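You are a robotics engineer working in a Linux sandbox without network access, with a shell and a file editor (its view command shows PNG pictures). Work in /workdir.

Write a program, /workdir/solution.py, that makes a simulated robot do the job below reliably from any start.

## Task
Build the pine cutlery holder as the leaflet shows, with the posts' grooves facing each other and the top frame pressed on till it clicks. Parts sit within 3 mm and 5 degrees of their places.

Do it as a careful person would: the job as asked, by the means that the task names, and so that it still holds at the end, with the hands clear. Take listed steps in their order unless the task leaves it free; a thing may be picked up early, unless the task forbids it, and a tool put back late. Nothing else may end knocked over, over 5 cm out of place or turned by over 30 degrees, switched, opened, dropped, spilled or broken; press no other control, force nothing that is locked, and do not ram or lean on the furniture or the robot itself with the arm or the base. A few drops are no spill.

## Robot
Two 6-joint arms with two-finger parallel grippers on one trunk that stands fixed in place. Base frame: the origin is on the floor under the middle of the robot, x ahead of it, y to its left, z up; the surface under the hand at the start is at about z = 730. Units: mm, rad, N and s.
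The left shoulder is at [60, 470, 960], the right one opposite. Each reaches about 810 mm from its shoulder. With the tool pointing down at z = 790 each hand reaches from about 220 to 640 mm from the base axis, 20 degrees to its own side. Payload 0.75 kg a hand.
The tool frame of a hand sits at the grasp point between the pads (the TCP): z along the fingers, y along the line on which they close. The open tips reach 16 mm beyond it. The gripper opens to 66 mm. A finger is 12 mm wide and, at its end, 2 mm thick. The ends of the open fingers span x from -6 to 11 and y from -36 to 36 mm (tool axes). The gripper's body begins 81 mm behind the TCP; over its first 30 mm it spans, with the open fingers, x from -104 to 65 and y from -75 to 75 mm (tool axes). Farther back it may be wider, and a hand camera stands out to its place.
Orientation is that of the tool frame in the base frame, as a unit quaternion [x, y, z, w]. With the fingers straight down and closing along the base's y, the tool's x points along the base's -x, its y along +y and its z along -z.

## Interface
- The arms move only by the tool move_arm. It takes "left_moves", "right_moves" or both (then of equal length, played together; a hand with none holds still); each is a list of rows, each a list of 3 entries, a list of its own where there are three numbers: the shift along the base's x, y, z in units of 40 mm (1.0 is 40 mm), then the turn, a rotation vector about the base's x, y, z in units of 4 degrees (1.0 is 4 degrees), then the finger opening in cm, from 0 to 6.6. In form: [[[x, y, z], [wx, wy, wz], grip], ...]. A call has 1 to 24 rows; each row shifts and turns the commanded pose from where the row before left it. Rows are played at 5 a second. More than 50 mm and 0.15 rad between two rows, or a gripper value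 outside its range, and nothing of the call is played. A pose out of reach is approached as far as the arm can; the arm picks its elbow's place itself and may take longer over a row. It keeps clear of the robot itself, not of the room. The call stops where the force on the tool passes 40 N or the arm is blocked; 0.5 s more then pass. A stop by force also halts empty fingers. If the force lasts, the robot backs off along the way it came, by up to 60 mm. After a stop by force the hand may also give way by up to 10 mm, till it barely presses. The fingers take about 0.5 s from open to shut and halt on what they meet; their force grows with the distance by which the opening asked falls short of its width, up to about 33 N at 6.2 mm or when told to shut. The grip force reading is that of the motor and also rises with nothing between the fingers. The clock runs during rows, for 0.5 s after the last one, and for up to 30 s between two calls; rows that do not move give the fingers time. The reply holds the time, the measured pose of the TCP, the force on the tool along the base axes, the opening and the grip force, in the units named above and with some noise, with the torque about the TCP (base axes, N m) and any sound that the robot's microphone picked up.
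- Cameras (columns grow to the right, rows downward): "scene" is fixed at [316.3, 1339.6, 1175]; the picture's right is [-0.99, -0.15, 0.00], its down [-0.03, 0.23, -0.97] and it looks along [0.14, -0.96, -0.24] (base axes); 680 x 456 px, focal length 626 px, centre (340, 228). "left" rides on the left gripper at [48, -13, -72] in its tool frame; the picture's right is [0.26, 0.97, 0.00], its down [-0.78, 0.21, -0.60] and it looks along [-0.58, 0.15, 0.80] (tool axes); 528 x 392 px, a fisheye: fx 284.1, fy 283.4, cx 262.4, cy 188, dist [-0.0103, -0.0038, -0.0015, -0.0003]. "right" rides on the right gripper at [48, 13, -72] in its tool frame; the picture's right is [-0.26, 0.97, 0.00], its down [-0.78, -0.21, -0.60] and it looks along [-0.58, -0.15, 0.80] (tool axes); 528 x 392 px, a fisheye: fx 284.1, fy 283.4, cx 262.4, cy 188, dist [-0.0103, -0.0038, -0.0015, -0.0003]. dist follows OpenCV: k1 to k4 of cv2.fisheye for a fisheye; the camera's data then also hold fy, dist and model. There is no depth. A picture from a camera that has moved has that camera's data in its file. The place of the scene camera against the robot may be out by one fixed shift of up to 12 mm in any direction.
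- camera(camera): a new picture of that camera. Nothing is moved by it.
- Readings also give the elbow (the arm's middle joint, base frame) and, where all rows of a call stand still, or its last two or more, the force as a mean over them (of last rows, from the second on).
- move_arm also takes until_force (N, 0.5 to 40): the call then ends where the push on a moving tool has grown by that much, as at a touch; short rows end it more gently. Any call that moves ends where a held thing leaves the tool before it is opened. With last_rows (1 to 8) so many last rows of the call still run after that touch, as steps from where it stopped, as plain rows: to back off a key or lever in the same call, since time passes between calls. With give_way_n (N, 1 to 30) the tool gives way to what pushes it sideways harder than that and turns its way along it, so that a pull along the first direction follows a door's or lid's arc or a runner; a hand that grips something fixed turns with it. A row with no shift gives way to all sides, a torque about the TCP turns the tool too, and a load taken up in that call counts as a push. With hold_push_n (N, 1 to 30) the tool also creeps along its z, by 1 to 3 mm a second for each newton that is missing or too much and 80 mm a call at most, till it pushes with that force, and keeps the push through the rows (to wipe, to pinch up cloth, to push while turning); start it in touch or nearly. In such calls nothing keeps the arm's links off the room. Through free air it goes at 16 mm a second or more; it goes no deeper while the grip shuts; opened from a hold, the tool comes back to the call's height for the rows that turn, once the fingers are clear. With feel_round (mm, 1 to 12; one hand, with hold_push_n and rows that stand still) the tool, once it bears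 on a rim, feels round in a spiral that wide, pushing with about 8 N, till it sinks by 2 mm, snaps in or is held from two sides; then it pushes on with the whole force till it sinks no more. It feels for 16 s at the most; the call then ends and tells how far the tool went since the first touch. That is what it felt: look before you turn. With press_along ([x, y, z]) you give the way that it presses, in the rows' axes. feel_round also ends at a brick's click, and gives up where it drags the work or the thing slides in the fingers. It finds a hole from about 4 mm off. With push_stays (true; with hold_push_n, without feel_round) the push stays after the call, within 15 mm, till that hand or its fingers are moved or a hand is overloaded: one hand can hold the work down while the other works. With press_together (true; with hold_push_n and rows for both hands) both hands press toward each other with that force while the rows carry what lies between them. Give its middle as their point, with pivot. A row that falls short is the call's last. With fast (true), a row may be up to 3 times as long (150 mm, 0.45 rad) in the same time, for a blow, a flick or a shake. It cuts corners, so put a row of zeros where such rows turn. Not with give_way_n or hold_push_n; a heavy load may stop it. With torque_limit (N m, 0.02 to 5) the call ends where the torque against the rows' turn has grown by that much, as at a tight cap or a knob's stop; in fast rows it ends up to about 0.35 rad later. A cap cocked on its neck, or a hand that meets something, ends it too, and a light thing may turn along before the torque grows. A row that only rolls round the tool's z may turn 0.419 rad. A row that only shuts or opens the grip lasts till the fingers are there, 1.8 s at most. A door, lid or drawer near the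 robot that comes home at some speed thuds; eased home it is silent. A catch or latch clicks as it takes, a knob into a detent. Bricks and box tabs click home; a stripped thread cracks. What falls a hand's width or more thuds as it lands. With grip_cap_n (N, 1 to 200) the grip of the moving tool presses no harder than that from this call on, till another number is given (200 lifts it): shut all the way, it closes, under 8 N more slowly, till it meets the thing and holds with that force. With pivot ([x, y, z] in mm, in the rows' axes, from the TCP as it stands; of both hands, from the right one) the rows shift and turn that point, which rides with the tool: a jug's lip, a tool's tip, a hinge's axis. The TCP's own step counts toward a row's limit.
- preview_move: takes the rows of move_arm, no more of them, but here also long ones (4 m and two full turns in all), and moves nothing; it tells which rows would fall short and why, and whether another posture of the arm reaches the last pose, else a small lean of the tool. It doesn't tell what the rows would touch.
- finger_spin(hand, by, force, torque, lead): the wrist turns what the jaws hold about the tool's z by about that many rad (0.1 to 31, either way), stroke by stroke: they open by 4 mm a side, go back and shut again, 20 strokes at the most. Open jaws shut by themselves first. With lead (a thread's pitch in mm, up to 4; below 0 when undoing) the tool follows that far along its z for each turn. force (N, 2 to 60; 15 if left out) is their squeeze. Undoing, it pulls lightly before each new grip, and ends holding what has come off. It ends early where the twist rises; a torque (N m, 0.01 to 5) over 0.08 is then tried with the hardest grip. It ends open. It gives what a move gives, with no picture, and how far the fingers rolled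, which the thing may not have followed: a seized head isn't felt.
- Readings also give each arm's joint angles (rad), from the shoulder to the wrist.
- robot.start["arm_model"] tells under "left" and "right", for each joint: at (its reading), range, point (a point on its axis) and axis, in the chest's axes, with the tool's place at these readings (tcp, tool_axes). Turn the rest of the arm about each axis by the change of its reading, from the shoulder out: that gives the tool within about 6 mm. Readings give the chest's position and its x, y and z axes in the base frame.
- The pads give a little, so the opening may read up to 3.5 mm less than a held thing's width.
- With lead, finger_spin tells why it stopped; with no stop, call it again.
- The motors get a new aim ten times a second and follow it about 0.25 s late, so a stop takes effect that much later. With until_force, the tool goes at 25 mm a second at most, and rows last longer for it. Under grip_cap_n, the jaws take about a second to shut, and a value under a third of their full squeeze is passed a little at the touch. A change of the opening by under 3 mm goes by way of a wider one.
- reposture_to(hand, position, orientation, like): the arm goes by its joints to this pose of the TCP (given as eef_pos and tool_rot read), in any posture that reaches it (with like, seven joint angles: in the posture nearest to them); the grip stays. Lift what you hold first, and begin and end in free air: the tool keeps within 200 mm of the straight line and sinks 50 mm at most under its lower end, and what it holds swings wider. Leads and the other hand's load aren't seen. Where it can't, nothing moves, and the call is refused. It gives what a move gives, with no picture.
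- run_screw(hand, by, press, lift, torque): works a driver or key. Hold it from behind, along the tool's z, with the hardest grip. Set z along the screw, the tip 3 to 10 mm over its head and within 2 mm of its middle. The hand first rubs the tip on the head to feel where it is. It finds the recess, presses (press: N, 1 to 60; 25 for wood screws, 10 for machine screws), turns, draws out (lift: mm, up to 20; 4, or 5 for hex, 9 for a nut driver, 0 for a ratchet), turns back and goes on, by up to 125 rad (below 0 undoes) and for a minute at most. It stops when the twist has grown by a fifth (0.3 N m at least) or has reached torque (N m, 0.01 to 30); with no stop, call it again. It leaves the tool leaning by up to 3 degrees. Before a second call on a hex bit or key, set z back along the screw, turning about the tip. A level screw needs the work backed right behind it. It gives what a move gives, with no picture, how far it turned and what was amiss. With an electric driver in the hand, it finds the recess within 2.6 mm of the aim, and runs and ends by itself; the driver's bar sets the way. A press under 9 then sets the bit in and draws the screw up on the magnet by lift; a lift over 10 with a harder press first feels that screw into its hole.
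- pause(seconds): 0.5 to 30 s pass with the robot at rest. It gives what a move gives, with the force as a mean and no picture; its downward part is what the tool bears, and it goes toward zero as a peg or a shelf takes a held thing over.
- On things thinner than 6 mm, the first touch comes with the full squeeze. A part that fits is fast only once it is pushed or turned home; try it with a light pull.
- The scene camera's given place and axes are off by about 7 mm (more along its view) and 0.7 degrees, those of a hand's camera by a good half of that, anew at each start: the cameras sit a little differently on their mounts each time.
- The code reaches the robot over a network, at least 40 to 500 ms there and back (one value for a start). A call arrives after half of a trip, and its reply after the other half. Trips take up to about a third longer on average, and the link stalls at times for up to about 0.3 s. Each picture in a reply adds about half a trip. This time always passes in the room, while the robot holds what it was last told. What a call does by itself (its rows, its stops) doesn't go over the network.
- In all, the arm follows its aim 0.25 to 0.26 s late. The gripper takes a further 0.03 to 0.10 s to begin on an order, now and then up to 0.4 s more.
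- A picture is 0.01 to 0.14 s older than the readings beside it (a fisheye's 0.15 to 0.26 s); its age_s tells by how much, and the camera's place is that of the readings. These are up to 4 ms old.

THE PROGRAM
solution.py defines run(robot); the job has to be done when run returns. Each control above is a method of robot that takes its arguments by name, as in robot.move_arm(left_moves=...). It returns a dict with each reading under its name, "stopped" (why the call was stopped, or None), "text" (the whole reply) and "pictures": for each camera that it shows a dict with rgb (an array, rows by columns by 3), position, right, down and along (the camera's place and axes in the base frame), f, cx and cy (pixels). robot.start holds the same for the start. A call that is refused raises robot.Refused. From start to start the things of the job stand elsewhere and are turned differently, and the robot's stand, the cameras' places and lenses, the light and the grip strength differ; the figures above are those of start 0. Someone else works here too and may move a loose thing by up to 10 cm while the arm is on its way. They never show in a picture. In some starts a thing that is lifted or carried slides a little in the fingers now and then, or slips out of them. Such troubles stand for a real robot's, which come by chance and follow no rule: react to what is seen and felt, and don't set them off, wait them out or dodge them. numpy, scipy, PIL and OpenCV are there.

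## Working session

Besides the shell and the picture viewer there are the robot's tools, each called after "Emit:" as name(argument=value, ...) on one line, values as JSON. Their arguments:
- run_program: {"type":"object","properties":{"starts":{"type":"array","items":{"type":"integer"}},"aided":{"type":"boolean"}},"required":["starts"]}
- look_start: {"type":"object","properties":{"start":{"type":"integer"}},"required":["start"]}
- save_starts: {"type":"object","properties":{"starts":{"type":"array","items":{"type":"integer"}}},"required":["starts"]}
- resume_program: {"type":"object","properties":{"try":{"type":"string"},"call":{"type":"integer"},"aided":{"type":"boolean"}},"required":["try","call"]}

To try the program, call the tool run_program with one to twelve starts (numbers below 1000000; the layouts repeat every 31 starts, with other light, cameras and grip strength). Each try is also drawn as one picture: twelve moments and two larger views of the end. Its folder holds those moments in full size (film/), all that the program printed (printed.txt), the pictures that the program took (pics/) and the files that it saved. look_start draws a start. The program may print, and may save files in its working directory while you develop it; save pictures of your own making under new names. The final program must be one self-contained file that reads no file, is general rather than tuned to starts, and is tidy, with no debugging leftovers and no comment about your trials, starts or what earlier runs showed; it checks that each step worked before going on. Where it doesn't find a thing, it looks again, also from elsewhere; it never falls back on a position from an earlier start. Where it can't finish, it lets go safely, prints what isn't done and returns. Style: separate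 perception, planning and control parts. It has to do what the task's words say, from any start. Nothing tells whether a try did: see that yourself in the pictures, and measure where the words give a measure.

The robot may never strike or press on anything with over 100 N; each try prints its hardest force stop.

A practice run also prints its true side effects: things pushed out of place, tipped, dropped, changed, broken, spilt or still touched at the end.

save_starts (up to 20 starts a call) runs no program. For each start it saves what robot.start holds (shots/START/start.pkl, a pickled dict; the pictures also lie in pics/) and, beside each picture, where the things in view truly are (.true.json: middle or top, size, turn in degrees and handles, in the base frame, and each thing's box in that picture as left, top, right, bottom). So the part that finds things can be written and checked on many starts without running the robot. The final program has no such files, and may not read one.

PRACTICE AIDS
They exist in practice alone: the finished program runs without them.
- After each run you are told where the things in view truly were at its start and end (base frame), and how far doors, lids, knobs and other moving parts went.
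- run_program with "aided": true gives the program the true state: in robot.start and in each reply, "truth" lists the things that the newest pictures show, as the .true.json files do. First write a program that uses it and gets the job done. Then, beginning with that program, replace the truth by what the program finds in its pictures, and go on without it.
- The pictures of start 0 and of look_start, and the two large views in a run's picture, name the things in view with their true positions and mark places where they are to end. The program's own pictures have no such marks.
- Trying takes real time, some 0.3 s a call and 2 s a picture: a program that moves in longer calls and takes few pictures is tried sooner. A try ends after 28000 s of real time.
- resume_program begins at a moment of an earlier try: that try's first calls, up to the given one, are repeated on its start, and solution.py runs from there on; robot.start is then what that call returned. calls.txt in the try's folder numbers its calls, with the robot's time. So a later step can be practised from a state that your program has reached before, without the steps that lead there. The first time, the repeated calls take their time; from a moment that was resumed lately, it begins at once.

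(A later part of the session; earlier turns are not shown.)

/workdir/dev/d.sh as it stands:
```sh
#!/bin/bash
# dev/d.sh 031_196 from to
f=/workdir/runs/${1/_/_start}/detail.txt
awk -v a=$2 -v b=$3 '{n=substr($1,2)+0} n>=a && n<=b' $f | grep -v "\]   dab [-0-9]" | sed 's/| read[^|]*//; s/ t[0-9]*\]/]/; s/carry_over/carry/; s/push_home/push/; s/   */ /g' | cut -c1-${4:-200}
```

Emit:
run_program(starts=[217,218,221,222,223,224,225,230,231,234,238,240])

```text
start 217: the program ran to its end; ended at 666 s after 437 calls; force stops 0; side effects: none; picture: runs/042_start217/film.png
truly, at the start (base frame, mm): pine base middle [480.0, 100.0, 740.0], turned 98.0 degrees; corner post middle [395.0, 462.0, 793.0], turned 0.0 degrees; corner post middle [394.0, 396.0, 793.0], turned -90.0 degrees; corner post middle [394.0, 330.0, 793.0], turned 180.0 degrees; corner post middle [393.0, 264.0, 793.0], turned 0.0 degrees; wide panel middle [477.0, 362.0, 782.0], turned 90.0 degrees; wide panel middle [562.0, 361.0, 782.0], turned 90.0 degrees; narrow panel middle [370.0, -128.0, 782.0], turned -86.0 degrees; narrow panel middle [455.0, -122.0, 782.0], turned -86.0 degrees; narrow panel middle [539.0, -117.0, 782.0], turned -86.0 degrees; top frame middle [369.0, -272.0, 752.0], turned -107.0 degrees; panel board middle [459.0, -197.0, 743.0], turned -86.0 degrees; post board middle [479.0, 362.0, 743.0], turned -90.0 degrees; cup middle [714.0, -67.0, 767.0], turned -86.0 degrees; saucer middle [713.0, -50.0, 741.0], turned -90.0 degrees; silver sachet middle [687.0, 98.0, 733.0]
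truly, at the end (base frame, mm): pine base middle [407.0, 11.0, 740.0], turned -178.0 degrees; corner post middle [346.0, -28.0, 791.0], turned 2.0 degrees; corner post middle [343.0, 46.0, 791.0], turned -88.0 degrees; corner post middle [467.0, 50.0, 791.0], turned -178.0 degrees; corner post middle [470.0, -24.0, 791.0], turned 92.0 degrees; wide panel middle [405.0, 45.0, 794.0], turned -178.0 degrees; wide panel middle [407.0, -24.0, 794.0], turned 2.0 degrees; narrow panel middle [345.0, 9.0, 794.0], turned -88.0 degrees; narrow panel middle [406.0, 11.0, 794.0], turned 92.0 degrees; narrow panel middle [469.0, 13.0, 794.0], turned -88.0 degrees; top frame middle [407.0, 11.0, 852.0], turned 2.0 degrees; post board middle [479.0, 362.0, 743.0], turned -90.0 degrees
truly, parts that move: kettle lid turns from 0 (shut) to 82 (open) degrees: -0 at the start, -0 to -0 on the way, -0 at the end
[437 t666]  Pl10 cl5:2 cl10:3 cl0:4 cl0:5 wl0:4 wl0:2 [Sl0w] er5:5 er30:5 dr-10:1 !snap tr10:2 <437:OK> | cpu 72s

start 218: the program ran to its end; ended at 1251 s after 652 calls; force stops 0; side effects: none; picture: runs/042_start218/film.png
truly, at the start (base frame, mm): pine base middle [470.0, -154.0, 740.0], turned 118.0 degrees; corner post middle [376.0, 247.0, 793.0], turned 0.0 degrees; corner post middle [376.0, 181.0, 793.0], turned -90.0 degrees; corner post middle [377.0, 115.0, 793.0], turned -180.0 degrees; corner post middle [377.0, 49.0, 793.0], turned 0.0 degrees; wide panel middle [459.0, 148.0, 782.0], turned 90.0 degrees; wide panel middle [544.0, 148.0, 782.0], turned 90.0 degrees; narrow panel middle [366.0, -357.0, 782.0], turned -93.0 degrees; narrow panel middle [451.0, -361.0, 782.0], turned -93.0 degrees; narrow panel middle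 [536.0, -365.0, 782.0], turned -93.0 degrees; top frame middle [360.0, -480.0, 752.0], turned -94.0 degrees; panel board middle [447.0, -436.0, 743.0], turned -93.0 degrees; post board middle [462.0, 148.0, 743.0], turned -90.0 degrees
truly, at the end (base frame, mm): pine base middle [371.0, -81.0, 740.0], turned -85.0 degrees; corner post middle [414.0, -143.0, 792.0], turned 95.0 degrees; corner post middle [339.0, -146.0, 791.0], turned 5.0 degrees; corner post middle [328.0, -23.0, 791.0], turned -87.0 degrees; corner post middle [401.0, -6.0, 797.0], turned -175.0 degrees; wide panel middle [336.0, -84.0, 794.0], turned -85.0 degrees; wide panel middle [407.0, -77.0, 799.0], turned 98.0 degrees; narrow panel middle [366.0, -357.0, 782.0], turned -93.0 degrees; narrow panel middle [366.0, -25.0, 794.0], turned 175.0 degrees; narrow panel middle [536.0, -365.0, 782.0], turned -93.0 degrees; top frame middle [360.0, -480.0, 752.0], turned -94.0 degrees; panel board middle [447.0, -436.0, 743.0], turned -93.0 degrees
truly, parts that move: kettle lid turns from 0 (shut) to 82 (open) degrees: -0 at the start, -0 to -0 on the way, -0 at the end
[652 t1251]  Pr10 Pr-10 cl10:3b1 cl10:3 W cr15:4b1 [Sr0c] cl5:4b1 wl10:1 wl25:20b5 <376:end panel is not in fingers as it should be.> proud7 <398:end panel is not where it was.> proud4 <418:end panel is not where it was.> proud5 <439:end panel is not where it was.> proud4 <460:end panel is not where it was.> proud5 <481:end panel is not where it was.> proud3 <502:end panel is not where it was.> proud-2 <523:end panel is not where it was.> proud6 <544:end panel is not where it was.> proud5 <565:end panel is not where it was.> proud5 <586:end panel is not where it was.> proud4 <606:end panel is not where it was.> proud1 <627:end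 panel is not where it was.> proud2 <648:end panel is not where it was.> <652:Not done: fitting end panel, fitting divider, fitting top frame, seating end panel.> | cpu 130s

start 221: the program ran to its end; ended at 817 s after 447 calls; force stops 0; side effects: none; picture: runs/042_start221/film.png
truly, at the start (base frame, mm): pine base middle [307.0, 54.0, 740.0], turned -152.0 degrees; corner post middle [233.0, 415.0, 793.0], turned -3.0 degrees; corner post middle [230.0, 349.0, 793.0], turned -93.0 degrees; corner post middle [227.0, 283.0, 793.0], turned 177.0 degrees; corner post middle [224.0, 217.0, 793.0], turned -3.0 degrees; wide panel middle [311.0, 312.0, 782.0], turned 87.0 degrees; wide panel middle [395.0, 308.0, 782.0], turned 87.0 degrees; narrow panel middle [217.0, -152.0, 782.0], turned -94.0 degrees; narrow panel middle [302.0, -157.0, 782.0], turned -94.0 degrees; narrow panel middle [386.0, -163.0, 782.0], turned -94.0 degrees; top frame middle [353.0, -370.0, 752.0], turned -171.0 degrees; post board middle [313.0, 312.0, 743.0], turned -93.0 degrees; panel board middle [297.0, -232.0, 743.0], turned -94.0 degrees; cup middle [564.0, -117.0, 767.0], turned -86.0 degrees; silver sachet middle [537.0, 48.0, 733.0]; saucer middle [563.0, -100.0, 741.0], turned -90.0 degrees
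truly, at the end (base frame, mm): pine base middle [309.0, -7.0, 740.0], turned -176.0 degrees; corner post middle [249.0, -48.0, 791.0], turned 4.0 degrees; corner post middle [368.0, 35.0, 791.0], turned -176.0 degrees; corner post middle [373.0, -39.0, 791.0], turned 94.0 degrees; corner post middle [244.0, 26.0, 791.0], turned -86.0 degrees; wide panel middle [311.0, -41.0, 794.0], turned 4.0 degrees; wide panel middle [306.0, 28.0, 794.0], turned -176.0 degrees; narrow panel middle [308.0, -8.0, 794.0], turned 94.0 degrees; narrow panel middle [247.0, -10.0, 794.0], turned -86.0 degrees; narrow panel middle [370.0, -2.0, 794.0], turned -86.0 degrees; top frame middle [309.0, -7.0, 852.0], turned -176.0 degrees; post board middle [313.0, 312.0, 743.0], turned -93.0 degrees; panel board middle [297.0, -232.0, 743.0], turned -94.0 degrees
truly, parts that move: kettle lid turns from 0 (shut) to 82 (open) degrees: -0 at the start, -0 to -0 on the way, -0 at the end; kettle switch turns from 0 (shut) to 14 (open) degrees: 0 at the start, 0 to 0 on the way, 0 at the end
[447 t817]  cl0:3 cl0:3 W cl0:4 W cl0:8b2 wl0:2 wl0:6 er0:5 [Sl0e] er5:4b1 dr10:3 !snap tr0:1 <447:OK> | cpu 72s

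start 222: the program ran to its end; ended at 1926 s after 953 calls; force stops 0; side effects: none; picture: runs/042_start222/film.png
truly, at the start (base frame, mm): pine base middle [468.0, -100.0, 740.0], turned 158.0 degrees; corner post middle [382.0, 247.0, 793.0], turned 3.0 degrees; corner post middle [385.0, 181.0, 793.0], turned -87.0 degrees; corner post middle [388.0, 115.0, 793.0], turned -177.0 degrees; corner post middle [391.0, 49.0, 793.0], turned 3.0 degrees; wide panel middle [469.0, 151.0, 782.0], turned 93.0 degrees; wide panel middle [553.0, 155.0, 782.0], turned 93.0 degrees; narrow panel middle [370.0, -265.0, 782.0], turned -90.0 degrees; narrow panel middle [455.0, -265.0, 782.0], turned -90.0 degrees; narrow panel middle [540.0, -265.0, 782.0], turned -90.0 degrees; top frame middle [416.0, -437.0, 752.0], turned 106.0 degrees; panel board middle [455.0, -340.0, 743.0], turned -90.0 degrees; post board middle [471.0, 151.0, 743.0], turned -87.0 degrees; cup middle [714.0, -217.0, 767.0], turned -86.0 degrees; saucer middle [713.0, -200.0, 741.0], turned -90.0 degrees; kettle lid middle [840.0, -405.0, 924.0], turned to -0.0 degrees (shut 0.0, open 82.0)
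truly, at the end (base frame, mm): pine base middle [404.0, -67.0, 740.0], turned 1.0 degrees; corner post middle [343.0, -105.0, 791.0], turned 1.0 degrees; corner post middle [467.0, -103.0, 791.0], turned 91.0 degrees; corner post middle [341.0, -31.0, 791.0], turned -89.0 degrees; corner post middle [465.0, -29.0, 791.0], turned -179.0 degrees; wide panel middle [404.0, -102.0, 794.0], turned 1.0 degrees; wide panel middle [403.0, -33.0, 794.0], turned -179.0 degrees; narrow panel middle [342.0, -68.0, 794.0], turned -89.0 degrees; narrow panel middle [466.0, -66.0, 794.0], turned -89.0 degrees; narrow panel middle [403.0, -69.0, 794.0], turned -89.0 degrees; top frame middle [404.0, -67.0, 852.0], turned -179.0 degrees; panel board middle [455.0, -340.0, 743.0], turned -90.0 degrees
truly, parts that move: kettle lid turns from 0 (shut) to 82 (open) degrees: -0 at the start, -0 to -0 on the way, -0 at the end; kettle switch turns from 0 (shut) to 14 (open) degrees: 0 at the start, 0 to 0 on the way, 0 at the end
[953 t1926]  cl20:2 [Sr0c] cl5:2 cl15:1 cr15:2 wl15:5 <371:wide panel did not go in.> proud3 <513:wide panel does not stand right down in its place.> proud3 <668:wide panel did not go in.> pl25:13 [Sr0w] wl10:5 er-5:1 er5:3 dr0:2 !snap tr0:1 <953:OK> | cpu 154s

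start 223: the program ran to its end; ended at 881 s after 442 calls; force stops 0; side effects: none; picture: runs/042_start223/film.png
truly, at the start (base frame, mm): pine base middle [522.0, -74.0, 740.0], turned 10.0 degrees; corner post middle [367.0, 274.0, 793.0], turned -1.0 degrees; corner post middle [365.0, 208.0, 793.0], turned -91.0 degrees; corner post middle [364.0, 142.0, 793.0], turned 179.0 degrees; corner post middle [362.0, 76.0, 793.0], turned -1.0 degrees; wide panel middle [447.0, 172.0, 782.0], turned 89.0 degrees; wide panel middle [532.0, 170.0, 782.0], turned 89.0 degrees; narrow panel middle [354.0, -316.0, 782.0], turned -84.0 degrees; narrow panel middle [439.0, -307.0, 782.0], turned -84.0 degrees; narrow panel middle [523.0, -297.0, 782.0], turned -84.0 degrees; top frame middle [411.0, -493.0, 752.0], turned -131.0 degrees; panel board middle [447.0, -381.0, 743.0], turned -84.0 degrees; post board middle [450.0, 172.0, 743.0], turned -91.0 degrees; cup middle [714.0, -267.0, 767.0], turned -86.0 degrees; saucer middle [713.0, -250.0, 741.0], turned -90.0 degrees; silver sachet middle [687.0, -102.0, 733.0]
truly, at the end (base frame, mm): pine base middle [361.0, -70.0, 740.0], turned 81.0 degrees; corner post middle [334.0, -2.0, 791.0], turned -99.0 degrees; corner post middle [314.0, -125.0, 791.0], turned -9.0 degrees; corner post middle [407.0, -14.0, 791.0], turned 171.0 degrees; corner post middle [388.0, -137.0, 791.0], turned 81.0 degrees; wide panel middle [326.0, -65.0, 794.0], turned -99.0 degrees; wide panel middle [395.0, -75.0, 794.0], turned 81.0 degrees; narrow panel middle [351.0, -131.0, 794.0], turned 171.0 degrees; narrow panel middle [370.0, -8.0, 794.0], turned 171.0 degrees; narrow panel middle [359.0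, -70.0, 794.0], turned 171.0 degrees; top frame middle [361.0, -70.0, 852.0], turned -99.0 degrees; panel board middle [447.0, -381.0, 743.0], turned -84.0 degrees
truly, parts that move: kettle lid turns from 0 (shut) to 82 (open) degrees: -0 at the start, -0 to -0 on the way, -0 at the end; kettle switch turns from 0 (shut) to 14 (open) degrees: 0 at the start, 0 to 0 on the way, 0 at the end
[442 t880]  Pr30 Pr30 cl5:2 [Sr0c] cl0:2 cl10:5 cr15:3 wl5:3 wl20:3 er5:1 er-5:2 dr-5:3 !snap tr0:1 <442:OK> | cpu 72s

start 224: the program ran to its end; ended at 992 s after 484 calls; force stops 0; side effects: none; picture: runs/042_start224/film.png
truly, at the start (base frame, mm): pine base middle [496.0, -8.0, 740.0], turned 76.0 degrees; corner post middle [342.0, 366.0, 793.0], turned 1.0 degrees; corner post middle [343.0, 300.0, 793.0], turned -89.0 degrees; corner post middle [344.0, 234.0, 793.0], turned -179.0 degrees; corner post middle [346.0, 168.0, 793.0], turned 1.0 degrees; wide panel middle [426.0, 268.0, 782.0], turned 91.0 degrees; wide panel middle [511.0, 270.0, 782.0], turned 91.0 degrees; narrow panel middle [321.0, -230.0, 782.0], turned -92.0 degrees; narrow panel middle [406.0, -233.0, 782.0], turned -92.0 degrees; narrow panel middle [491.0, -237.0, 782.0], turned -92.0 degrees; top frame middle [519.0, -358.0, 752.0], turned -154.0 degrees; panel board middle [403.0, -308.0, 743.0], turned -92.0 degrees; post board middle [429.0, 268.0, 743.0], turned -89.0 degrees; cup middle [664.0, -167.0, 767.0], turned -86.0 degrees; saucer middle [663.0, -150.0, 741.0], turned -90.0 degrees; silver sachet middle [637.0, -2.0, 733.0]
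truly, at the end (base frame, mm): pine base middle [339.0, -64.0, 740.0], turned 98.0 degrees; corner post middle [294.0, -7.0, 791.0], turned -82.0 degrees; corner post middle [368.0, 3.0, 791.0], turned -172.0 degrees; corner post middle [384.0, -121.0, 791.0], turned 98.0 degrees; corner post middle [311.0, -130.0, 791.0], turned 8.0 degrees; wide panel middle [373.0, -59.0, 794.0], turned 98.0 degrees; wide panel middle [305.0, -69.0, 794.0], turned -82.0 degrees; narrow panel middle [347.0, -125.0, 794.0], turned -172.0 degrees; narrow panel middle [331.0, -2.0, 794.0], turned -172.0 degrees; narrow panel middle [338.0, -64.0, 794.0], turned -172.0 degrees; top frame middle [339.0, -64.0, 852.0], turned -82.0 degrees; panel board middle [403.0, -308.0, 743.0], turned -92.0 degrees; post board middle [429.0, 268.0, 743.0], turned -89.0 degrees
truly, parts that move: kettle lid turns from 0 (shut) to 82 (open) degrees: -0 at the start, -0 to -0 on the way, -0 at the end
[484 t992]  Pl30 Pl20 cl0:4 cl0:3 [Sl0c] W cl5:2 cl10:6 wl0:5 wl0:2 er-5:1 [Sr0e] er5:4 dr-5:6 !snap tr0:4 <484:OK> | cpu 81s

start 225: the program ran to its end; ended at 879 s after 500 calls; force stops 0; side effects: none; picture: runs/042_start225/film.png
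truly, at the start (base frame, mm): pine base middle [532.0, -41.0, 740.0], turned 3.0 degrees; corner post middle [427.0, 349.0, 793.0], turned 1.0 degrees; corner post middle [428.0, 283.0, 793.0], turned -89.0 degrees; corner post middle [429.0, 217.0, 793.0], turned -179.0 degrees; corner post middle [430.0, 151.0, 793.0], turned 1.0 degrees; wide panel middle [511.0, 250.0, 782.0], turned 91.0 degrees; wide panel middle [596.0, 252.0, 782.0], turned 91.0 degrees; narrow panel middle [420.0, -215.0, 782.0], turned -90.0 degrees; narrow panel middle [505.0, -215.0, 782.0], turned -90.0 degrees; narrow panel middle [590.0, -215.0, 782.0], turned -90.0 degrees; top frame middle [581.0, -331.0, 752.0], turned 17.0 degrees; panel board middle [505.0, -290.0, 743.0], turned -90.0 degrees; post board middle [514.0, 250.0, 743.0], turned -89.0 degrees; cup middle [764.0, -167.0, 767.0], turned -86.0 degrees
truly, at the end (base frame, mm): pine base middle [466.0, -51.0, 740.0], turned 150.0 degrees; corner post middle [538.0, -50.0, 791.0], turned 151.0 degrees; corner post middle [394.0, -53.0, 791.0], turned -30.0 degrees; corner post middle [430.0, 12.0, 791.0], turned -120.0 degrees; corner post middle [501.0, -114.0, 791.0], turned 61.0 degrees; wide panel middle [448.0, -81.0, 794.0], turned -30.0 degrees; wide panel middle [482.0, -21.0, 794.0], turned 150.0 degrees; narrow panel middle [411.0, -21.0, 794.0], turned -120.0 degrees; narrow panel middle [520.0, -82.0, 794.0], turned -119.0 degrees; narrow panel middle [464.0, -52.0, 794.0], turned -119.0 degrees; top frame middle [466.0, -51.0, 852.0], turned 150.0 degrees
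truly, parts that move: kettle lid turns from 0 (shut) to 82 (open) degrees: -0 at the start, -0 to -0 on the way, -0 at the end
[500 t879]  Pr0 Pl30 Pr0 Pr40 cl5:2 [Sr10c] cl0:2 cl10:5 cl25:3 wl5:4 wl20:4 er0:2 [Sr0w] er5:1 dr5:2 !snap tr10:1 <500:OK> | cpu 76s

start 230: the program ran to its end; ended at 910 s after 488 calls; force stops 0; side effects: none; picture: runs/042_start230/film.png
truly, at the start (base frame, mm): pine base middle [497.0, -101.0, 740.0], turned -37.0 degrees; corner post middle [436.0, 269.0, 793.0], turned -4.0 degrees; corner post middle [431.0, 203.0, 793.0], turned -94.0 degrees; corner post middle [426.0, 137.0, 793.0], turned 176.0 degrees; corner post middle [421.0, 71.0, 793.0], turned -4.0 degrees; wide panel middle [511.0, 163.0, 782.0], turned 86.0 degrees; wide panel middle [595.0, 157.0, 782.0], turned 86.0 degrees; narrow panel middle [378.0, -300.0, 782.0], turned -97.0 degrees; narrow panel middle [462.0, -311.0, 782.0], turned -97.0 degrees; narrow panel middle [546.0, -322.0, 782.0], turned -97.0 degrees; top frame middle [382.0, -487.0, 752.0], turned -84.0 degrees; panel board middle [453.0, -385.0, 743.0], turned -97.0 degrees; post board middle [513.0, 163.0, 743.0], turned -94.0 degrees; cup middle [714.0, -267.0, 767.0], turned -86.0 degrees; silver sachet middle [687.0, -102.0, 733.0]; saucer middle [713.0, -250.0, 741.0], turned -90.0 degrees
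truly, at the end (base frame, mm): pine base middle [370.0, -73.0, 740.0], turned -82.0 degrees; corner post middle [415.0, -129.0, 791.0], turned 98.0 degrees; corner post middle [397.0, -6.0, 791.0], turned -172.0 degrees; corner post middle [342.0, -140.0, 791.0], turned 9.0 degrees; corner post middle [324.0, -17.0, 791.0], turned -82.0 degrees; wide panel middle [335.0, -79.0, 794.0], turned -82.0 degrees; wide panel middle [403.0, -68.0, 794.0], turned 98.0 degrees; narrow panel middle [360.0, -12.0, 794.0], turned -172.0 degrees; narrow panel middle [378.0, -134.0, 794.0], turned -171.0 degrees; narrow panel middle [368.0, -74.0, 794.0], turned -171.0 degrees; top frame middle [370.0, -73.0, 852.0], turned -81.0 degrees; panel board middle [452.0, -385.0, 743.0], turned -97.0 degrees
truly, parts that move: kettle lid turns from 0 (shut) to 82 (open) degrees: -0 at the start, -0 to -0 on the way, -0 at the end
[488 t910]  Pr10 cl5:7 [Sr5c] cl0:6 cl10:4 [Sr5c] cl0:3 wl10:5 wl25:6b1 er0:1 er-5:3 dr-5:3 !snap tr0:1 <488:OK> | cpu 78s

start 231: the program ran to its end; ended at 827 s after 478 calls; force stops 0; side effects: none; picture: runs/042_start231/film.png
truly, at the start (base frame, mm): pine base middle [523.0, 66.0, 740.0], turned -173.0 degrees; corner post middle [357.0, 433.0, 793.0], turned -1.0 degrees; corner post middle [356.0, 367.0, 793.0], turned -91.0 degrees; corner post middle [354.0, 301.0, 793.0], turned 179.0 degrees; corner post middle [353.0, 235.0, 793.0], turned -1.0 degrees; wide panel middle [438.0, 331.0, 782.0], turned 89.0 degrees; wide panel middle [523.0, 329.0, 782.0], turned 89.0 degrees; narrow panel middle [362.0, -113.0, 782.0], turned -82.0 degrees; narrow panel middle [446.0, -101.0, 782.0], turned -82.0 degrees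; narrow panel middle [531.0, -89.0, 782.0], turned -82.0 degrees; top frame middle [418.0, -268.0, 752.0], turned -162.0 degrees; post board middle [440.0, 331.0, 743.0], turned -91.0 degrees; panel board middle [457.0, -175.0, 743.0], turned -82.0 degrees; cup middle [714.0, -67.0, 767.0], turned -86.0 degrees
truly, at the end (base frame, mm): pine base middle [389.0, 44.0, 740.0], turned 172.0 degrees; corner post middle [332.0, 89.0, 791.0], turned -97.0 degrees; corner post middle [455.0, 73.0, 791.0], turned 172.0 degrees; corner post middle [445.0, -1.0, 791.0], turned 83.0 degrees; corner post middle [322.0, 16.0, 791.0], turned -8.0 degrees; wide panel middle [393.0, 79.0, 794.0], turned 172.0 degrees; wide panel middle [384.0, 10.0, 794.0], turned -8.0 degrees; narrow panel middle [450.0, 36.0, 794.0], turned -98.0 degrees; narrow panel middle [327.0, 52.0, 794.0], turned 82.0 degrees; narrow panel middle [389.0, 45.0, 794.0], turned -98.0 degrees; top frame middle [389.0, 44.0, 852.0], turned 172.0 degrees; post board middle [440.0, 331.0, 743.0], turned -91.0 degrees
truly, parts that move: kettle lid turns from 0 (shut) to 82 (open) degrees: -0 at the start, -0 to -0 on the way, -0 at the end
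[478 t827]  Pl30 Pl20 cl5:4 cl0:2 cl0:4 cl15:2 wl0:9 [Sl0w] wl5:3 er-10:2 el25:8b2 dr-15:2 !snap tr15:2 <478:OK> | cpu 69s

start 234: the program ran to its end; ended at 838 s after 528 calls; force stops 0; side effects: none; picture: runs/042_start234/film.png
truly, at the start (base frame, mm): pine base middle [562.0, 65.0, 740.0], turned 37.0 degrees; corner post middle [435.0, 430.0, 793.0], turned 4.0 degrees; corner post middle [440.0, 364.0, 793.0], turned -86.0 degrees; corner post middle [445.0, 298.0, 793.0], turned -176.0 degrees; corner post middle [450.0, 232.0, 793.0], turned 4.0 degrees; wide panel middle [524.0, 336.0, 782.0], turned 94.0 degrees; wide panel middle [609.0, 342.0, 782.0], turned 94.0 degrees; narrow panel middle [420.0, -115.0, 782.0], turned -90.0 degrees; narrow panel middle [505.0, -115.0, 782.0], turned -90.0 degrees; narrow panel middle [590.0, -115.0, 782.0], turned -90.0 degrees; top frame middle [572.0, -254.0, 752.0], turned -54.0 degrees; post board middle [527.0, 336.0, 743.0], turned -86.0 degrees; panel board middle [505.0, -190.0, 743.0], turned -90.0 degrees
truly, at the end (base frame, mm): pine base middle [460.0, 23.0, 740.0], turned 179.0 degrees; corner post middle [521.0, -15.0, 791.0], turned 89.0 degrees; corner post middle [397.0, -12.0, 791.0], turned -1.0 degrees; corner post middle [399.0, 62.0, 791.0], turned -91.0 degrees; corner post middle [523.0, 59.0, 791.0], turned 179.0 degrees; wide panel middle [459.0, -11.0, 794.0], turned -1.0 degrees; wide panel middle [461.0, 58.0, 794.0], turned 179.0 degrees; narrow panel middle [522.0, 22.0, 794.0], turned 89.0 degrees; narrow panel middle [398.0, 26.0, 794.0], turned -91.0 degrees; narrow panel middle [460.0, 25.0, 794.0], turned -92.0 degrees; top frame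 middle [460.0, 23.0, 852.0], turned -2.0 degrees
truly, parts that move: kettle lid turns from 0 (shut) to 82 (open) degrees: -0 at the start, -0 to -0 on the way, -0 at the end
[528 t838]  Pl30 Pl20 Pl10 Pl10 Pl20 Pl20 Pl10 W cl35:2 [Sr30c] cl0:2 cl0:2 cl10:1 wl0:3 wl5:2 er-15:1 [Sl5w] er20:1 T dr30:1 [Sl0e] !snap tr25:1 <528:OK> | cpu 82s

start 238: the program ran to its end; ended at 1025 s after 579 calls; force stops 0; side effects: none; picture: runs/042_start238/film.png
truly, at the start (base frame, mm): pine base middle [535.0, -110.0, 740.0], turned -159.0 degrees; corner post middle [425.0, 258.0, 793.0], turned 2.0 degrees; corner post middle [427.0, 192.0, 793.0], turned -88.0 degrees; corner post middle [430.0, 126.0, 793.0], turned -178.0 degrees; corner post middle [433.0, 60.0, 793.0], turned 2.0 degrees; wide panel middle [511.0, 161.0, 782.0], turned 92.0 degrees; wide panel middle [596.0, 164.0, 782.0], turned 92.0 degrees; narrow panel middle [417.0, -282.0, 782.0], turned -90.0 degrees; narrow panel middle [502.0, -282.0, 782.0], turned -90.0 degrees; narrow panel middle [587.0, -282.0, 782.0], turned -90.0 degrees; top frame middle [455.0, -453.0, 752.0], turned 164.0 degrees; panel board middle [502.0, -357.0, 743.0], turned -90.0 degrees; post board middle [514.0, 161.0, 743.0], turned -88.0 degrees; cup middle [764.0, -217.0, 767.0], turned -86.0 degrees; saucer middle [763.0, -200.0, 741.0], turned -90.0 degrees
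truly, at the end (base frame, mm): pine base middle [461.0, -83.0, 740.0], turned -21.0 degrees; corner post middle [390.0, -95.0, 791.0], turned -21.0 degrees; corner post middle [417.0, -26.0, 791.0], turned -111.0 degrees; corner post middle [506.0, -140.0, 791.0], turned 69.0 degrees; corner post middle [533.0, -71.0, 791.0], turned 159.0 degrees; wide panel middle [448.0, -115.0, 794.0], turned -21.0 degrees; wide panel middle [473.0, -51.0, 794.0], turned 159.0 degrees; narrow panel middle [519.0, -105.0, 794.0], turned 69.0 degrees; narrow panel middle [403.0, -60.0, 794.0], turned -111.0 degrees; narrow panel middle [461.0, -84.0, 794.0], turned -111.0 degrees; top frame middle [461.0, -83.0, 852.0], turned 159.0 degrees; panel board middle [502.0, -357.0, 743.0], turned -90.0 degrees
truly, parts that move: kettle lid turns from 0 (shut) to 82 (open) degrees: -0 at the start, -0 to -0 on the way, -0 at the end
[579 t1025]  Pr0 Pr30 Pr0 Pr30 Pr0 Pr-20 Pr20 cl20:2 [Sr5c] cl10:4 cl20:2 [Sr10c] cl15:3 wl-30:4 [Sr5w] wl30:3 er0:2 er-10:5 dr5:6 !snap tr5:1 <579:OK> | cpu 85s

start 240: the program ran to its end; ended at 698 s after 429 calls; force stops 0; side effects: none; picture: runs/042_start240/film.png
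truly, at the start (base frame, mm): pine base middle [412.0, -76.0, 740.0], turned 22.0 degrees; corner post middle [273.0, 304.0, 793.0], turned 4.0 degrees; corner post middle [278.0, 238.0, 793.0], turned -86.0 degrees; corner post middle [282.0, 172.0, 793.0], turned -176.0 degrees; corner post middle [286.0, 106.0, 793.0], turned 4.0 degrees; wide panel middle [362.0, 210.0, 782.0], turned 94.0 degrees; wide panel middle [447.0, 215.0, 782.0], turned 94.0 degrees; narrow panel middle [284.0, -248.0, 782.0], turned -94.0 degrees; narrow panel middle [369.0, -254.0, 782.0], turned -94.0 degrees; narrow panel middle [454.0, -259.0, 782.0], turned -94.0 degrees; top frame middle [473.0, -391.0, 752.0], turned 133.0 degrees; post board middle [365.0, 210.0, 743.0], turned -86.0 degrees; panel board middle [364.0, -328.0, 743.0], turned -94.0 degrees; cup middle [614.0, -217.0, 767.0], turned -86.0 degrees; saucer middle [613.0, -200.0, 741.0], turned -90.0 degrees; silver sachet middle [587.0, -52.0, 733.0]
truly, at the end (base frame, mm): pine base middle [329.0, -7.0, 740.0], turned 5.0 degrees; corner post middle [264.0, 25.0, 792.0], turned -85.0 degrees; corner post middle [387.0, 35.0, 792.0], turned -175.0 degrees; corner post middle [393.0, -39.0, 791.0], turned 95.0 degrees; corner post middle [270.0, -49.0, 792.0], turned 4.0 degrees; wide panel middle [326.0, 27.0, 794.0], turned -176.0 degrees; wide panel middle [331.0, -42.0, 794.0], turned 4.0 degrees; narrow panel middle [391.0, -2.0, 794.0], turned -85.0 degrees; narrow panel middle [267.0, -12.0, 794.0], turned -86.0 degrees; narrow panel middle [328.0, -9.0, 794.0], turned -86.0 degrees; top frame middle [329.0, -7.0, 852.0], turned -176.0 degrees; panel board middle [364.0, -328.0, 743.0], turned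 -94.0 degrees
truly, parts that move: kettle lid turns from 0 (shut) to 82 (open) degrees: -0 at the start, -0 to -0 on the way, -0 at the end
[429 t698]  Pr10 Pr-10 cl5:2 cl0:3 cl0:2 cl15:4 wl0:2 wl10:6 er-5:9b5 er5:3 dr0:1 !snap tr0:1 <429:OK> | cpu 70s
```

```bash
cd /workdir; grep -n "\] == " runs/042_start218/detail.txt | cut -c1-130| tail -4; dev/d.sh 042_218 250 400 175
```

```text
94:[177 t325] == corner post left part 3 lean 5 at [ 0.  2. 86.] slot [62. 37.] cost 0.1 tip [0. 0. 0.]
116:[211 t386] == wide panel left part 5 lean 10 at [-33.   0.  78.] slot [ 0. 37.] cost 1.0 tip [0. 0. 0.]
136:[249 t442] == wide panel left part 6 lean 25 at [31.  0. 79.] slot [  0. -37.] cost 2.4 tip [0. 0. 0.]
208:[340 t605] == end panel right part 8 lean 0 at [ 9.  0. 78.] slot [62.  0.] cost 0.2 tip [0. 0. 0.]
[251] look pick ov7 True part 6:90/0.82/0.79 post board:32/1.00/0.97 p0
[253] look pick ov8 True part 6:102/0.81/0.77 post board:20/1.00/0.97 p0
[255] look pick ov8 True part 6:101/0.81/0.76 post board:21/1.00/1.00 p0
[256] shut 4.8 30.5
[258] look pick held -0.10 0.21 0.62 0.07 -1.89 0.27 part 6:59/0.73/0.78 p4,p12
[260] carry h 125.4 seen 5.09 1.24 125.00 -0.08 -0.43 0.36 | held 0.06 0.25 0.83 0.18 -1.62 0.39 | F [-7. 10. -2.] 0.75 0.88 b5,p0,p10
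[262] carry h 101.4 seen -0.25 -1.17 101.32 -0.14 0.05 0.01 | held 0.10 0.23 0.86 0.22 -1.63 0.45 | F [ 5. -7. 2.] 0.79 0.89 b1,p0,p10
[264] dab h 98.2 seen 1.44 1.39 98.03 0.50 0.17 0.02 | held 0.05 0.26 0.86 0.17 -1.94 0.43 | F [ 4. -5. 1.] 0.80 0.89 b1,p0,p10
[266] dab h 101.0 seen -0.15 0.44 100.81 0.48 -0.22 -0.38 | held 0.14 0.23 0.86 0.20 -1.67 0.46 | F [ 2. -5. 3.] 0.78 0.89 b1,p0,p10
[268] lower h 94.1 seen -0.89 -0.62 93.85 0.40 0.27 -0.43 | held 0.09 0.22 0.83 0.21 -1.92 0.48 | F [ 1. -3. 2.] 0.79 0.88 b1,p0,p10
[270] lower h 90.8 seen -0.46 -0.57 90.59 0.58 0.19 -0.46 | held 0.09 0.22 0.79 0.21 -2.01 0.50 | F [ 3. -4. 3.] 0.82 0.89 b1,p0,p10
[272] dab h 91.8 seen -0.10 -0.68 91.71 0.25 0.06 -0.14 | held 0.13 0.21 0.77 0.20 -1.98 0.49 | F [ 3. -4. 3.] 0.82 0.89 b1,p0,p10
[274] dab h 95.2 seen -1.31 -1.31 94.91 0.07 -0.27 -0.29 | held 0.21 0.19 0.77 0.19 -1.64 0.48 | F [ 0. -1. 3.] 0.80 0.89 b1,p0,p10
[276] dab h 99.5 seen -1.26 -0.25 99.42 0.38 -0.11 0.10 | held 0.17 0.19 0.75 0.19 -1.74 0.48 | F [ 2. -5. 3.] 0.77 0.88 b1,p0,p10
[278] lower h 89.1 seen -0.02 0.44 89.05 0.57 -0.07 0.12 | held 0.14 0.19 0.73 0.19 -1.96 0.49 | F [ 2. -3. 0.] 0.81 0.90 b1,p0,p10
[280] dab h 95.8 seen -0.50 -1.90 95.72 0.15 -0.11 -0.25 | held 0.20 0.19 0.74 0.18 -1.74 0.49 | F [ 0. -1. 3.] 0.79 0.89 b1,p0,p10
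[282] dab h 104.6 seen -1.43 -0.86 104.37 0.17 0.20 0.27 | held 0.21 0.17 0.74 0.18 -1.66 0.48 | F [-1. -2. 3.] 0.77 0.87 b1,p0,p10
[284] lower h 90.2 seen -1.79 0.41 89.61 0.50 0.57 -0.22 | held 0.15 0.17 0.72 0.19 -1.92 0.49 | F [ 6. -8. 6.] 0.82 0.90 b1,p0,p10
[286] dab h 91.5 seen 0.54 -2.21 91.07 0.07 -0.44 -0.05 | held 0.06 0.09 0.86 0.11 -1.02 0.45 | F [ 3. -6. 5.] 0.82 0.90 b1,p0,p10
[288] dab h 91.6 seen -1.10 0.03 90.66 0.28 0.98 0.17 | held -0.16 0.09 0.86 0.11 -1.58 0.47 | F [ 5. -7. 5.] 0.82 0.89 b1,p0,p10
[290] lower h 91.5 seen -1.08 -0.13 90.59 0.35 0.99 0.12 | held -0.24 0.09 0.81 0.14 -1.68 0.48 | F [-2. 3. 5.] 0.85 0.89 b1,p0,p10
[290] blocked 88.0 mates [91.5 89.6] -> aim [ 0.31 -0.15 -0.06]
[292] dab h 89.9 seen 0.16 -0.15 89.87 0.13 0.02 -0.45 | held -0.20 0.08 0.83 0.15 -1.57 0.49 | F [ 0. -2. 3.] 0.82 0.90 b1,p0,p10
[294] lower h 90.1 seen -2.77 -0.50 89.63 0.25 0.43 -0.25 | held -0.12 0.10 0.86 0.36 -1.17 0.41 | F [ 1. -3. 8.] 0.82 0.89 b1,p0,p10
[294] blocked 88.0 mates [90.1 89.2] -> aim [0.13 0.01 0.04]
[296] dab h 92.2 seen 1.17 -1.05 92.07 -0.03 -0.11 0.41 | held -0.26 0.13 0.83 0.29 -0.82 0.42 | F [ 2. -3. 2.] 0.83 0.89 b1,p0,p10
[298] dab h 90.9 seen 0.58 -0.32 90.66 0.08 0.29 -0.14 | held -0.20 0.14 0.86 0.24 -0.96 0.46 | F [ 0. -2. 1.] 0.81 0.89 b1,p0,p10
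[300] dab h 93.1 seen -0.37 -0.57 92.56 0.04 0.53 0.05 | held -0.10 0.17 0.88 0.20 -1.41 0.48 | F [-0. -2. 3.] 0.82 0.90 b1,p0,p10
[302] dab h 89.4 seen 0.62 -0.70 89.38 0.15 0.02 0.25 | held 0.06 0.17 0.95 0.20 -1.15 0.45 | F [ 3. -4. 5.] 0.80 0.89 b1,p0,p10
[304] dab h 91.8 seen 0.63 0.54 91.04 0.22 0.78 0.15 | held -0.07 0.21 0.91 0.21 -1.98 0.46 | F [ 2. -4. 3.] 0.80 0.89 b1,p0,p10
[306] dab h 93.4 seen -0.40 -0.38 93.05 -0.05 0.35 -0.02 | held -0.02 0.21 0.92 0.20 -2.00 0.47 | F [ 0. -1. 2.] 0.79 0.89 b1,p0,p10
[308] lower h 90.6 seen -3.17 -0.89 89.87 0.03 0.78 -0.02 | held -0.05 0.21 0.81 0.36 -1.84 0.43 | F [ 4. -7. 7.] 0.79 0.89 b1,p0,p10
[308] blocked 88.0 mates [90.6 89.1] -> aim [0.03 0.41 0.3 ]
[310] dab h 90.7 seen -0.12 0.12 90.72 0.19 -0.01 0.33 | held 0.00 0.21 0.81 0.31 -1.70 0.45 | F [ 2. -2. 3.] 0.79 0.90 b1,p0,p10
[312] lower h 90.1 seen -3.37 -0.23 89.68 0.14 0.43 0.35 | held 0.07 0.19 0.75 0.38 -1.34 0.39 | F [ 5. -7. 9.] 0.80 0.89 b1,p0,p10
[312] blocked 88.0 mates [90.1 89.3] -> aim [-0.11 0.6 0.32]
[314] dab h 92.0 seen -1.55 0.56 91.62 0.19 0.37 0.59 | held 0.02 0.20 0.74 0.32 -1.56 0.42 | F [-0. -0. 1.] 0.81 0.88 b1,p0,p10
[316] lower h 90.0 seen -3.13 0.98 89.58 0.07 0.48 0.25 | held 0.08 0.19 0.73 0.29 -1.31 0.42 | F [ 2. -3. 7.] 0.81 0.89 b1,p0,p10
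[316] blocked 88.0 mates [90. 89.1] -> aim [ 0.17 -1.09 -0.17]
[318] dab h 91.9 seen -0.11 -0.52 91.45 0.14 0.51 -0.66 | held 0.06 0.20 0.73 0.25 -1.40 0.43 | F [ 2. -2. 3.] 0.78 0.89 b1,p0,p10
[320] dab h 90.4 seen 1.26 -0.77 90.35 0.20 0.07 -0.05 | held 0.05 0.20 0.73 0.22 -1.44 0.44 | F [ 2. -3. 2.] 0.81 0.90 b1,p0,p10
[322] lower h 85.5 seen 0.86 -1.69 85.31 0.05 0.17 0.04 | held 0.04 0.20 0.73 0.18 -1.41 0.44 | F [ 1. -2. 2.] 0.77 0.90 b1,p0,p10
[324] lower h 82.0 seen 1.07 -1.74 81.79 0.03 0.17 0.04 | held 0.05 0.21 0.74 0.18 -1.41 0.45 | F [ 1. -1. 2.] 0.80 0.90 b1,p0,p10
[326] push dz -8.0 h 74.7 seen 0.77 -2.27 74.51 0.02 0.15 0.11 | held 0.01 0.21 0.76 0.15 -1.38 0.48 | F [ 0. -3. 3.] 0.78 0.90 b3,p0,p10
[328] push dz -14.0 h 60.7 seen 0.91 -2.19 60.50 -0.04 0.19 0.71 | held -0.02 0.22 0.79 0.13 -1.37 0.46 | F [ 1. -1. 2.] 0.80 0.84 b3,p0,p10
[330] push dz -20.0 h 41.5 seen 0.82 -1.45 41.28 0.09 0.26 1.54 | held -0.11 0.23 0.85 0.10 -1.33 0.42 | F [ 1. -1. 2.] 0.77 0.84 b3,p0,p10
[332] push dz -20.0 h 23.0 seen 0.33 -1.96 22.57 -0.18 0.40 1.89 | held -0.20 0.22 0.81 0.06 -1.31 0.39 | F [ 2. -0. 4.] 0.74 0.76 b3,p0,p10
[334] push dz -20.0 h 10.8 seen -0.15 -2.02 10.72 0.08 -0.09 2.42 | held -0.90 0.12 0.74 0.52 -0.61 0.36 | F [-1. 3. 11.] 0.84 0.72 b3,p0,p10
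[336] push dz -14.3 h 7.3 seen 0.19 -1.88 6.81 1.42 0.50 2.68 | held -0.85 0.18 0.53 2.05 -0.30 0.06 | F [-2. 7. 20.] 0.81 0.69 b3,b10,b25,p0,p10
[340] look release ov11 True part 6:111/0.52/0.79 base:10/0.97/0.47 b0,b6,b25 pitch 1.0 proud 2.3
[340] fitted wide panel dabs 20 blocked 5 final 0.00 0.00 0.00 0.00 0.00 0.00 part 6:109/0.29/0.53
[340] == end panel right part 8 lean 0 at [ 9. 0. 78.] slot [62. 0.] cost 0.2 tip [0. 0. 0.]
[346] look pick ov11 True part 8:45/0.92/0.96 panel board:16/1.00/0.97 p0
[348] look pick ov11 True part 8:45/0.85/0.98 panel board:14/1.00/1.00 p0
[349] shut 4.9 30.5
[351] look pick held -0.76 -0.19 -0.77 -0.23 -0.10 0.06 part 8:48/0.86/1.00 p4,p12
[354] carry h 122.1 seen -3.51 -0.56 121.90 0.27 -0.34 -0.67 | held -0.75 -0.20 -0.75 -0.03 -0.07 -0.06 | F [2. 2. 1.] 0.90 0.71 b5,p0
[356] carry h 99.7 seen -0.56 -0.09 99.56 0.48 -0.30 0.66 | held -0.73 -0.18 -0.79 0.03 -0.05 -0.06 | F [5. 8. 1.] 0.92 0.72 b1,p0
[358] dab h 104.3 seen -0.70 0.71 104.12 0.04 0.26 -0.31 | held -0.68 -0.16 -0.80 0.08 -0.05 -0.07 | F [2. 2. 3.] 0.92 0.71 b1,p0
[360] lower h 93.6 seen -0.54 -0.08 93.42 0.01 0.33 -0.31 | held -0.68 -0.16 -0.82 0.11 -0.07 -0.07 | F [1. 1. 4.] 0.91 0.75 b1,p0
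[362] lower h 85.4 seen -0.24 0.32 85.28 0.16 0.28 -0.34 | held -0.72 -0.17 -0.77 0.13 -0.10 -0.05 | F [2. 1. 2.] 0.90 0.71 b1,p0,p10
[364] lower h 84.6 seen -0.34 0.45 84.48 0.07 0.27 -0.84 | held -0.71 -0.18 -0.76 0.15 -0.14 -0.04 | F [1. 0. 2.] 0.92 0.75 b1,p0
[366] lower h 79.3 seen 0.56 0.41 79.30 0.15 0.06 -0.47 | held -0.72 -0.19 -0.76 0.19 -0.14 -0.03 | F [2. 2. 1.] 0.91 0.80 b1,p0
[368] push dz -8.0 h 74.0 seen 0.02 0.56 73.80 0.06 0.40 -0.73 | held -0.73 -0.18 -0.74 0.26 -0.22 -0.02 | F [0. 0. 3.] 0.91 0.78 b3,p0
[370] push dz -14.0 h 60.2 seen -0.03 1.58 59.92 0.45 0.55 -1.82 | held -0.77 -0.19 -0.69 0.48 -0.27 0.09 | F [1. 0. 3.] 0.95 0.80 b3,p0
[372] push dz -20.0 h 40.7 seen -1.15 1.75 40.35 0.82 0.69 -1.71 | held -0.79 -0.13 -0.64 0.72 -0.38 0.27 | F [ 0. -1. 5.] 0.87 0.82 b3,p0,p10
[374] push dz -20.0 h 24.2 seen -2.83 3.57 23.49 1.76 1.37 -3.06 | held -1.00 -0.17 -0.38 1.66 -0.86 0.94 | F [-1. -6. 8.] 0.79 0.77 b3,p0,p10
[376] push dz -20.0 h 9.7 seen -2.66 4.35 9.14 1.19 1.03 -2.71 | held -1.00 -0.15 -0.39 1.44 -0.86 0.81 | F [ 0. -2. 8.] 0.22 0.77 b3,b10,p0,p10,p35,p35
[376] Setback: the end panel is not in the fingers as it should be.
[384] locate post board True 459.91 151.06 730.16 -0.03 -0.02 -89.50 post board:83/0.95/1.00
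[388] locate panel board True 444.81 -434.24 729.82 -0.00 0.03 -92.98 panel board:83/0.99/0.94
[391] locate top frame True 360.65 -477.92 737.06 0.29 0.02 -94.07 top frame:180/0.91/0.78
[394] locate base True 371.24 -78.68 729.90 0.09 -0.03 95.10 base:82/0.91/0.99
[396] look release ov13 False part 8:39/0.26/0.66 base:74/0.95/0.89 b0,b6,b25 pitch -0.4 proud 7.2
[398] look pick ov13 False part 8:37/0.28/0.67 base:52/0.93/0.92 b0,b6,b25
[398] Setback: the end panel is not where it was.
```

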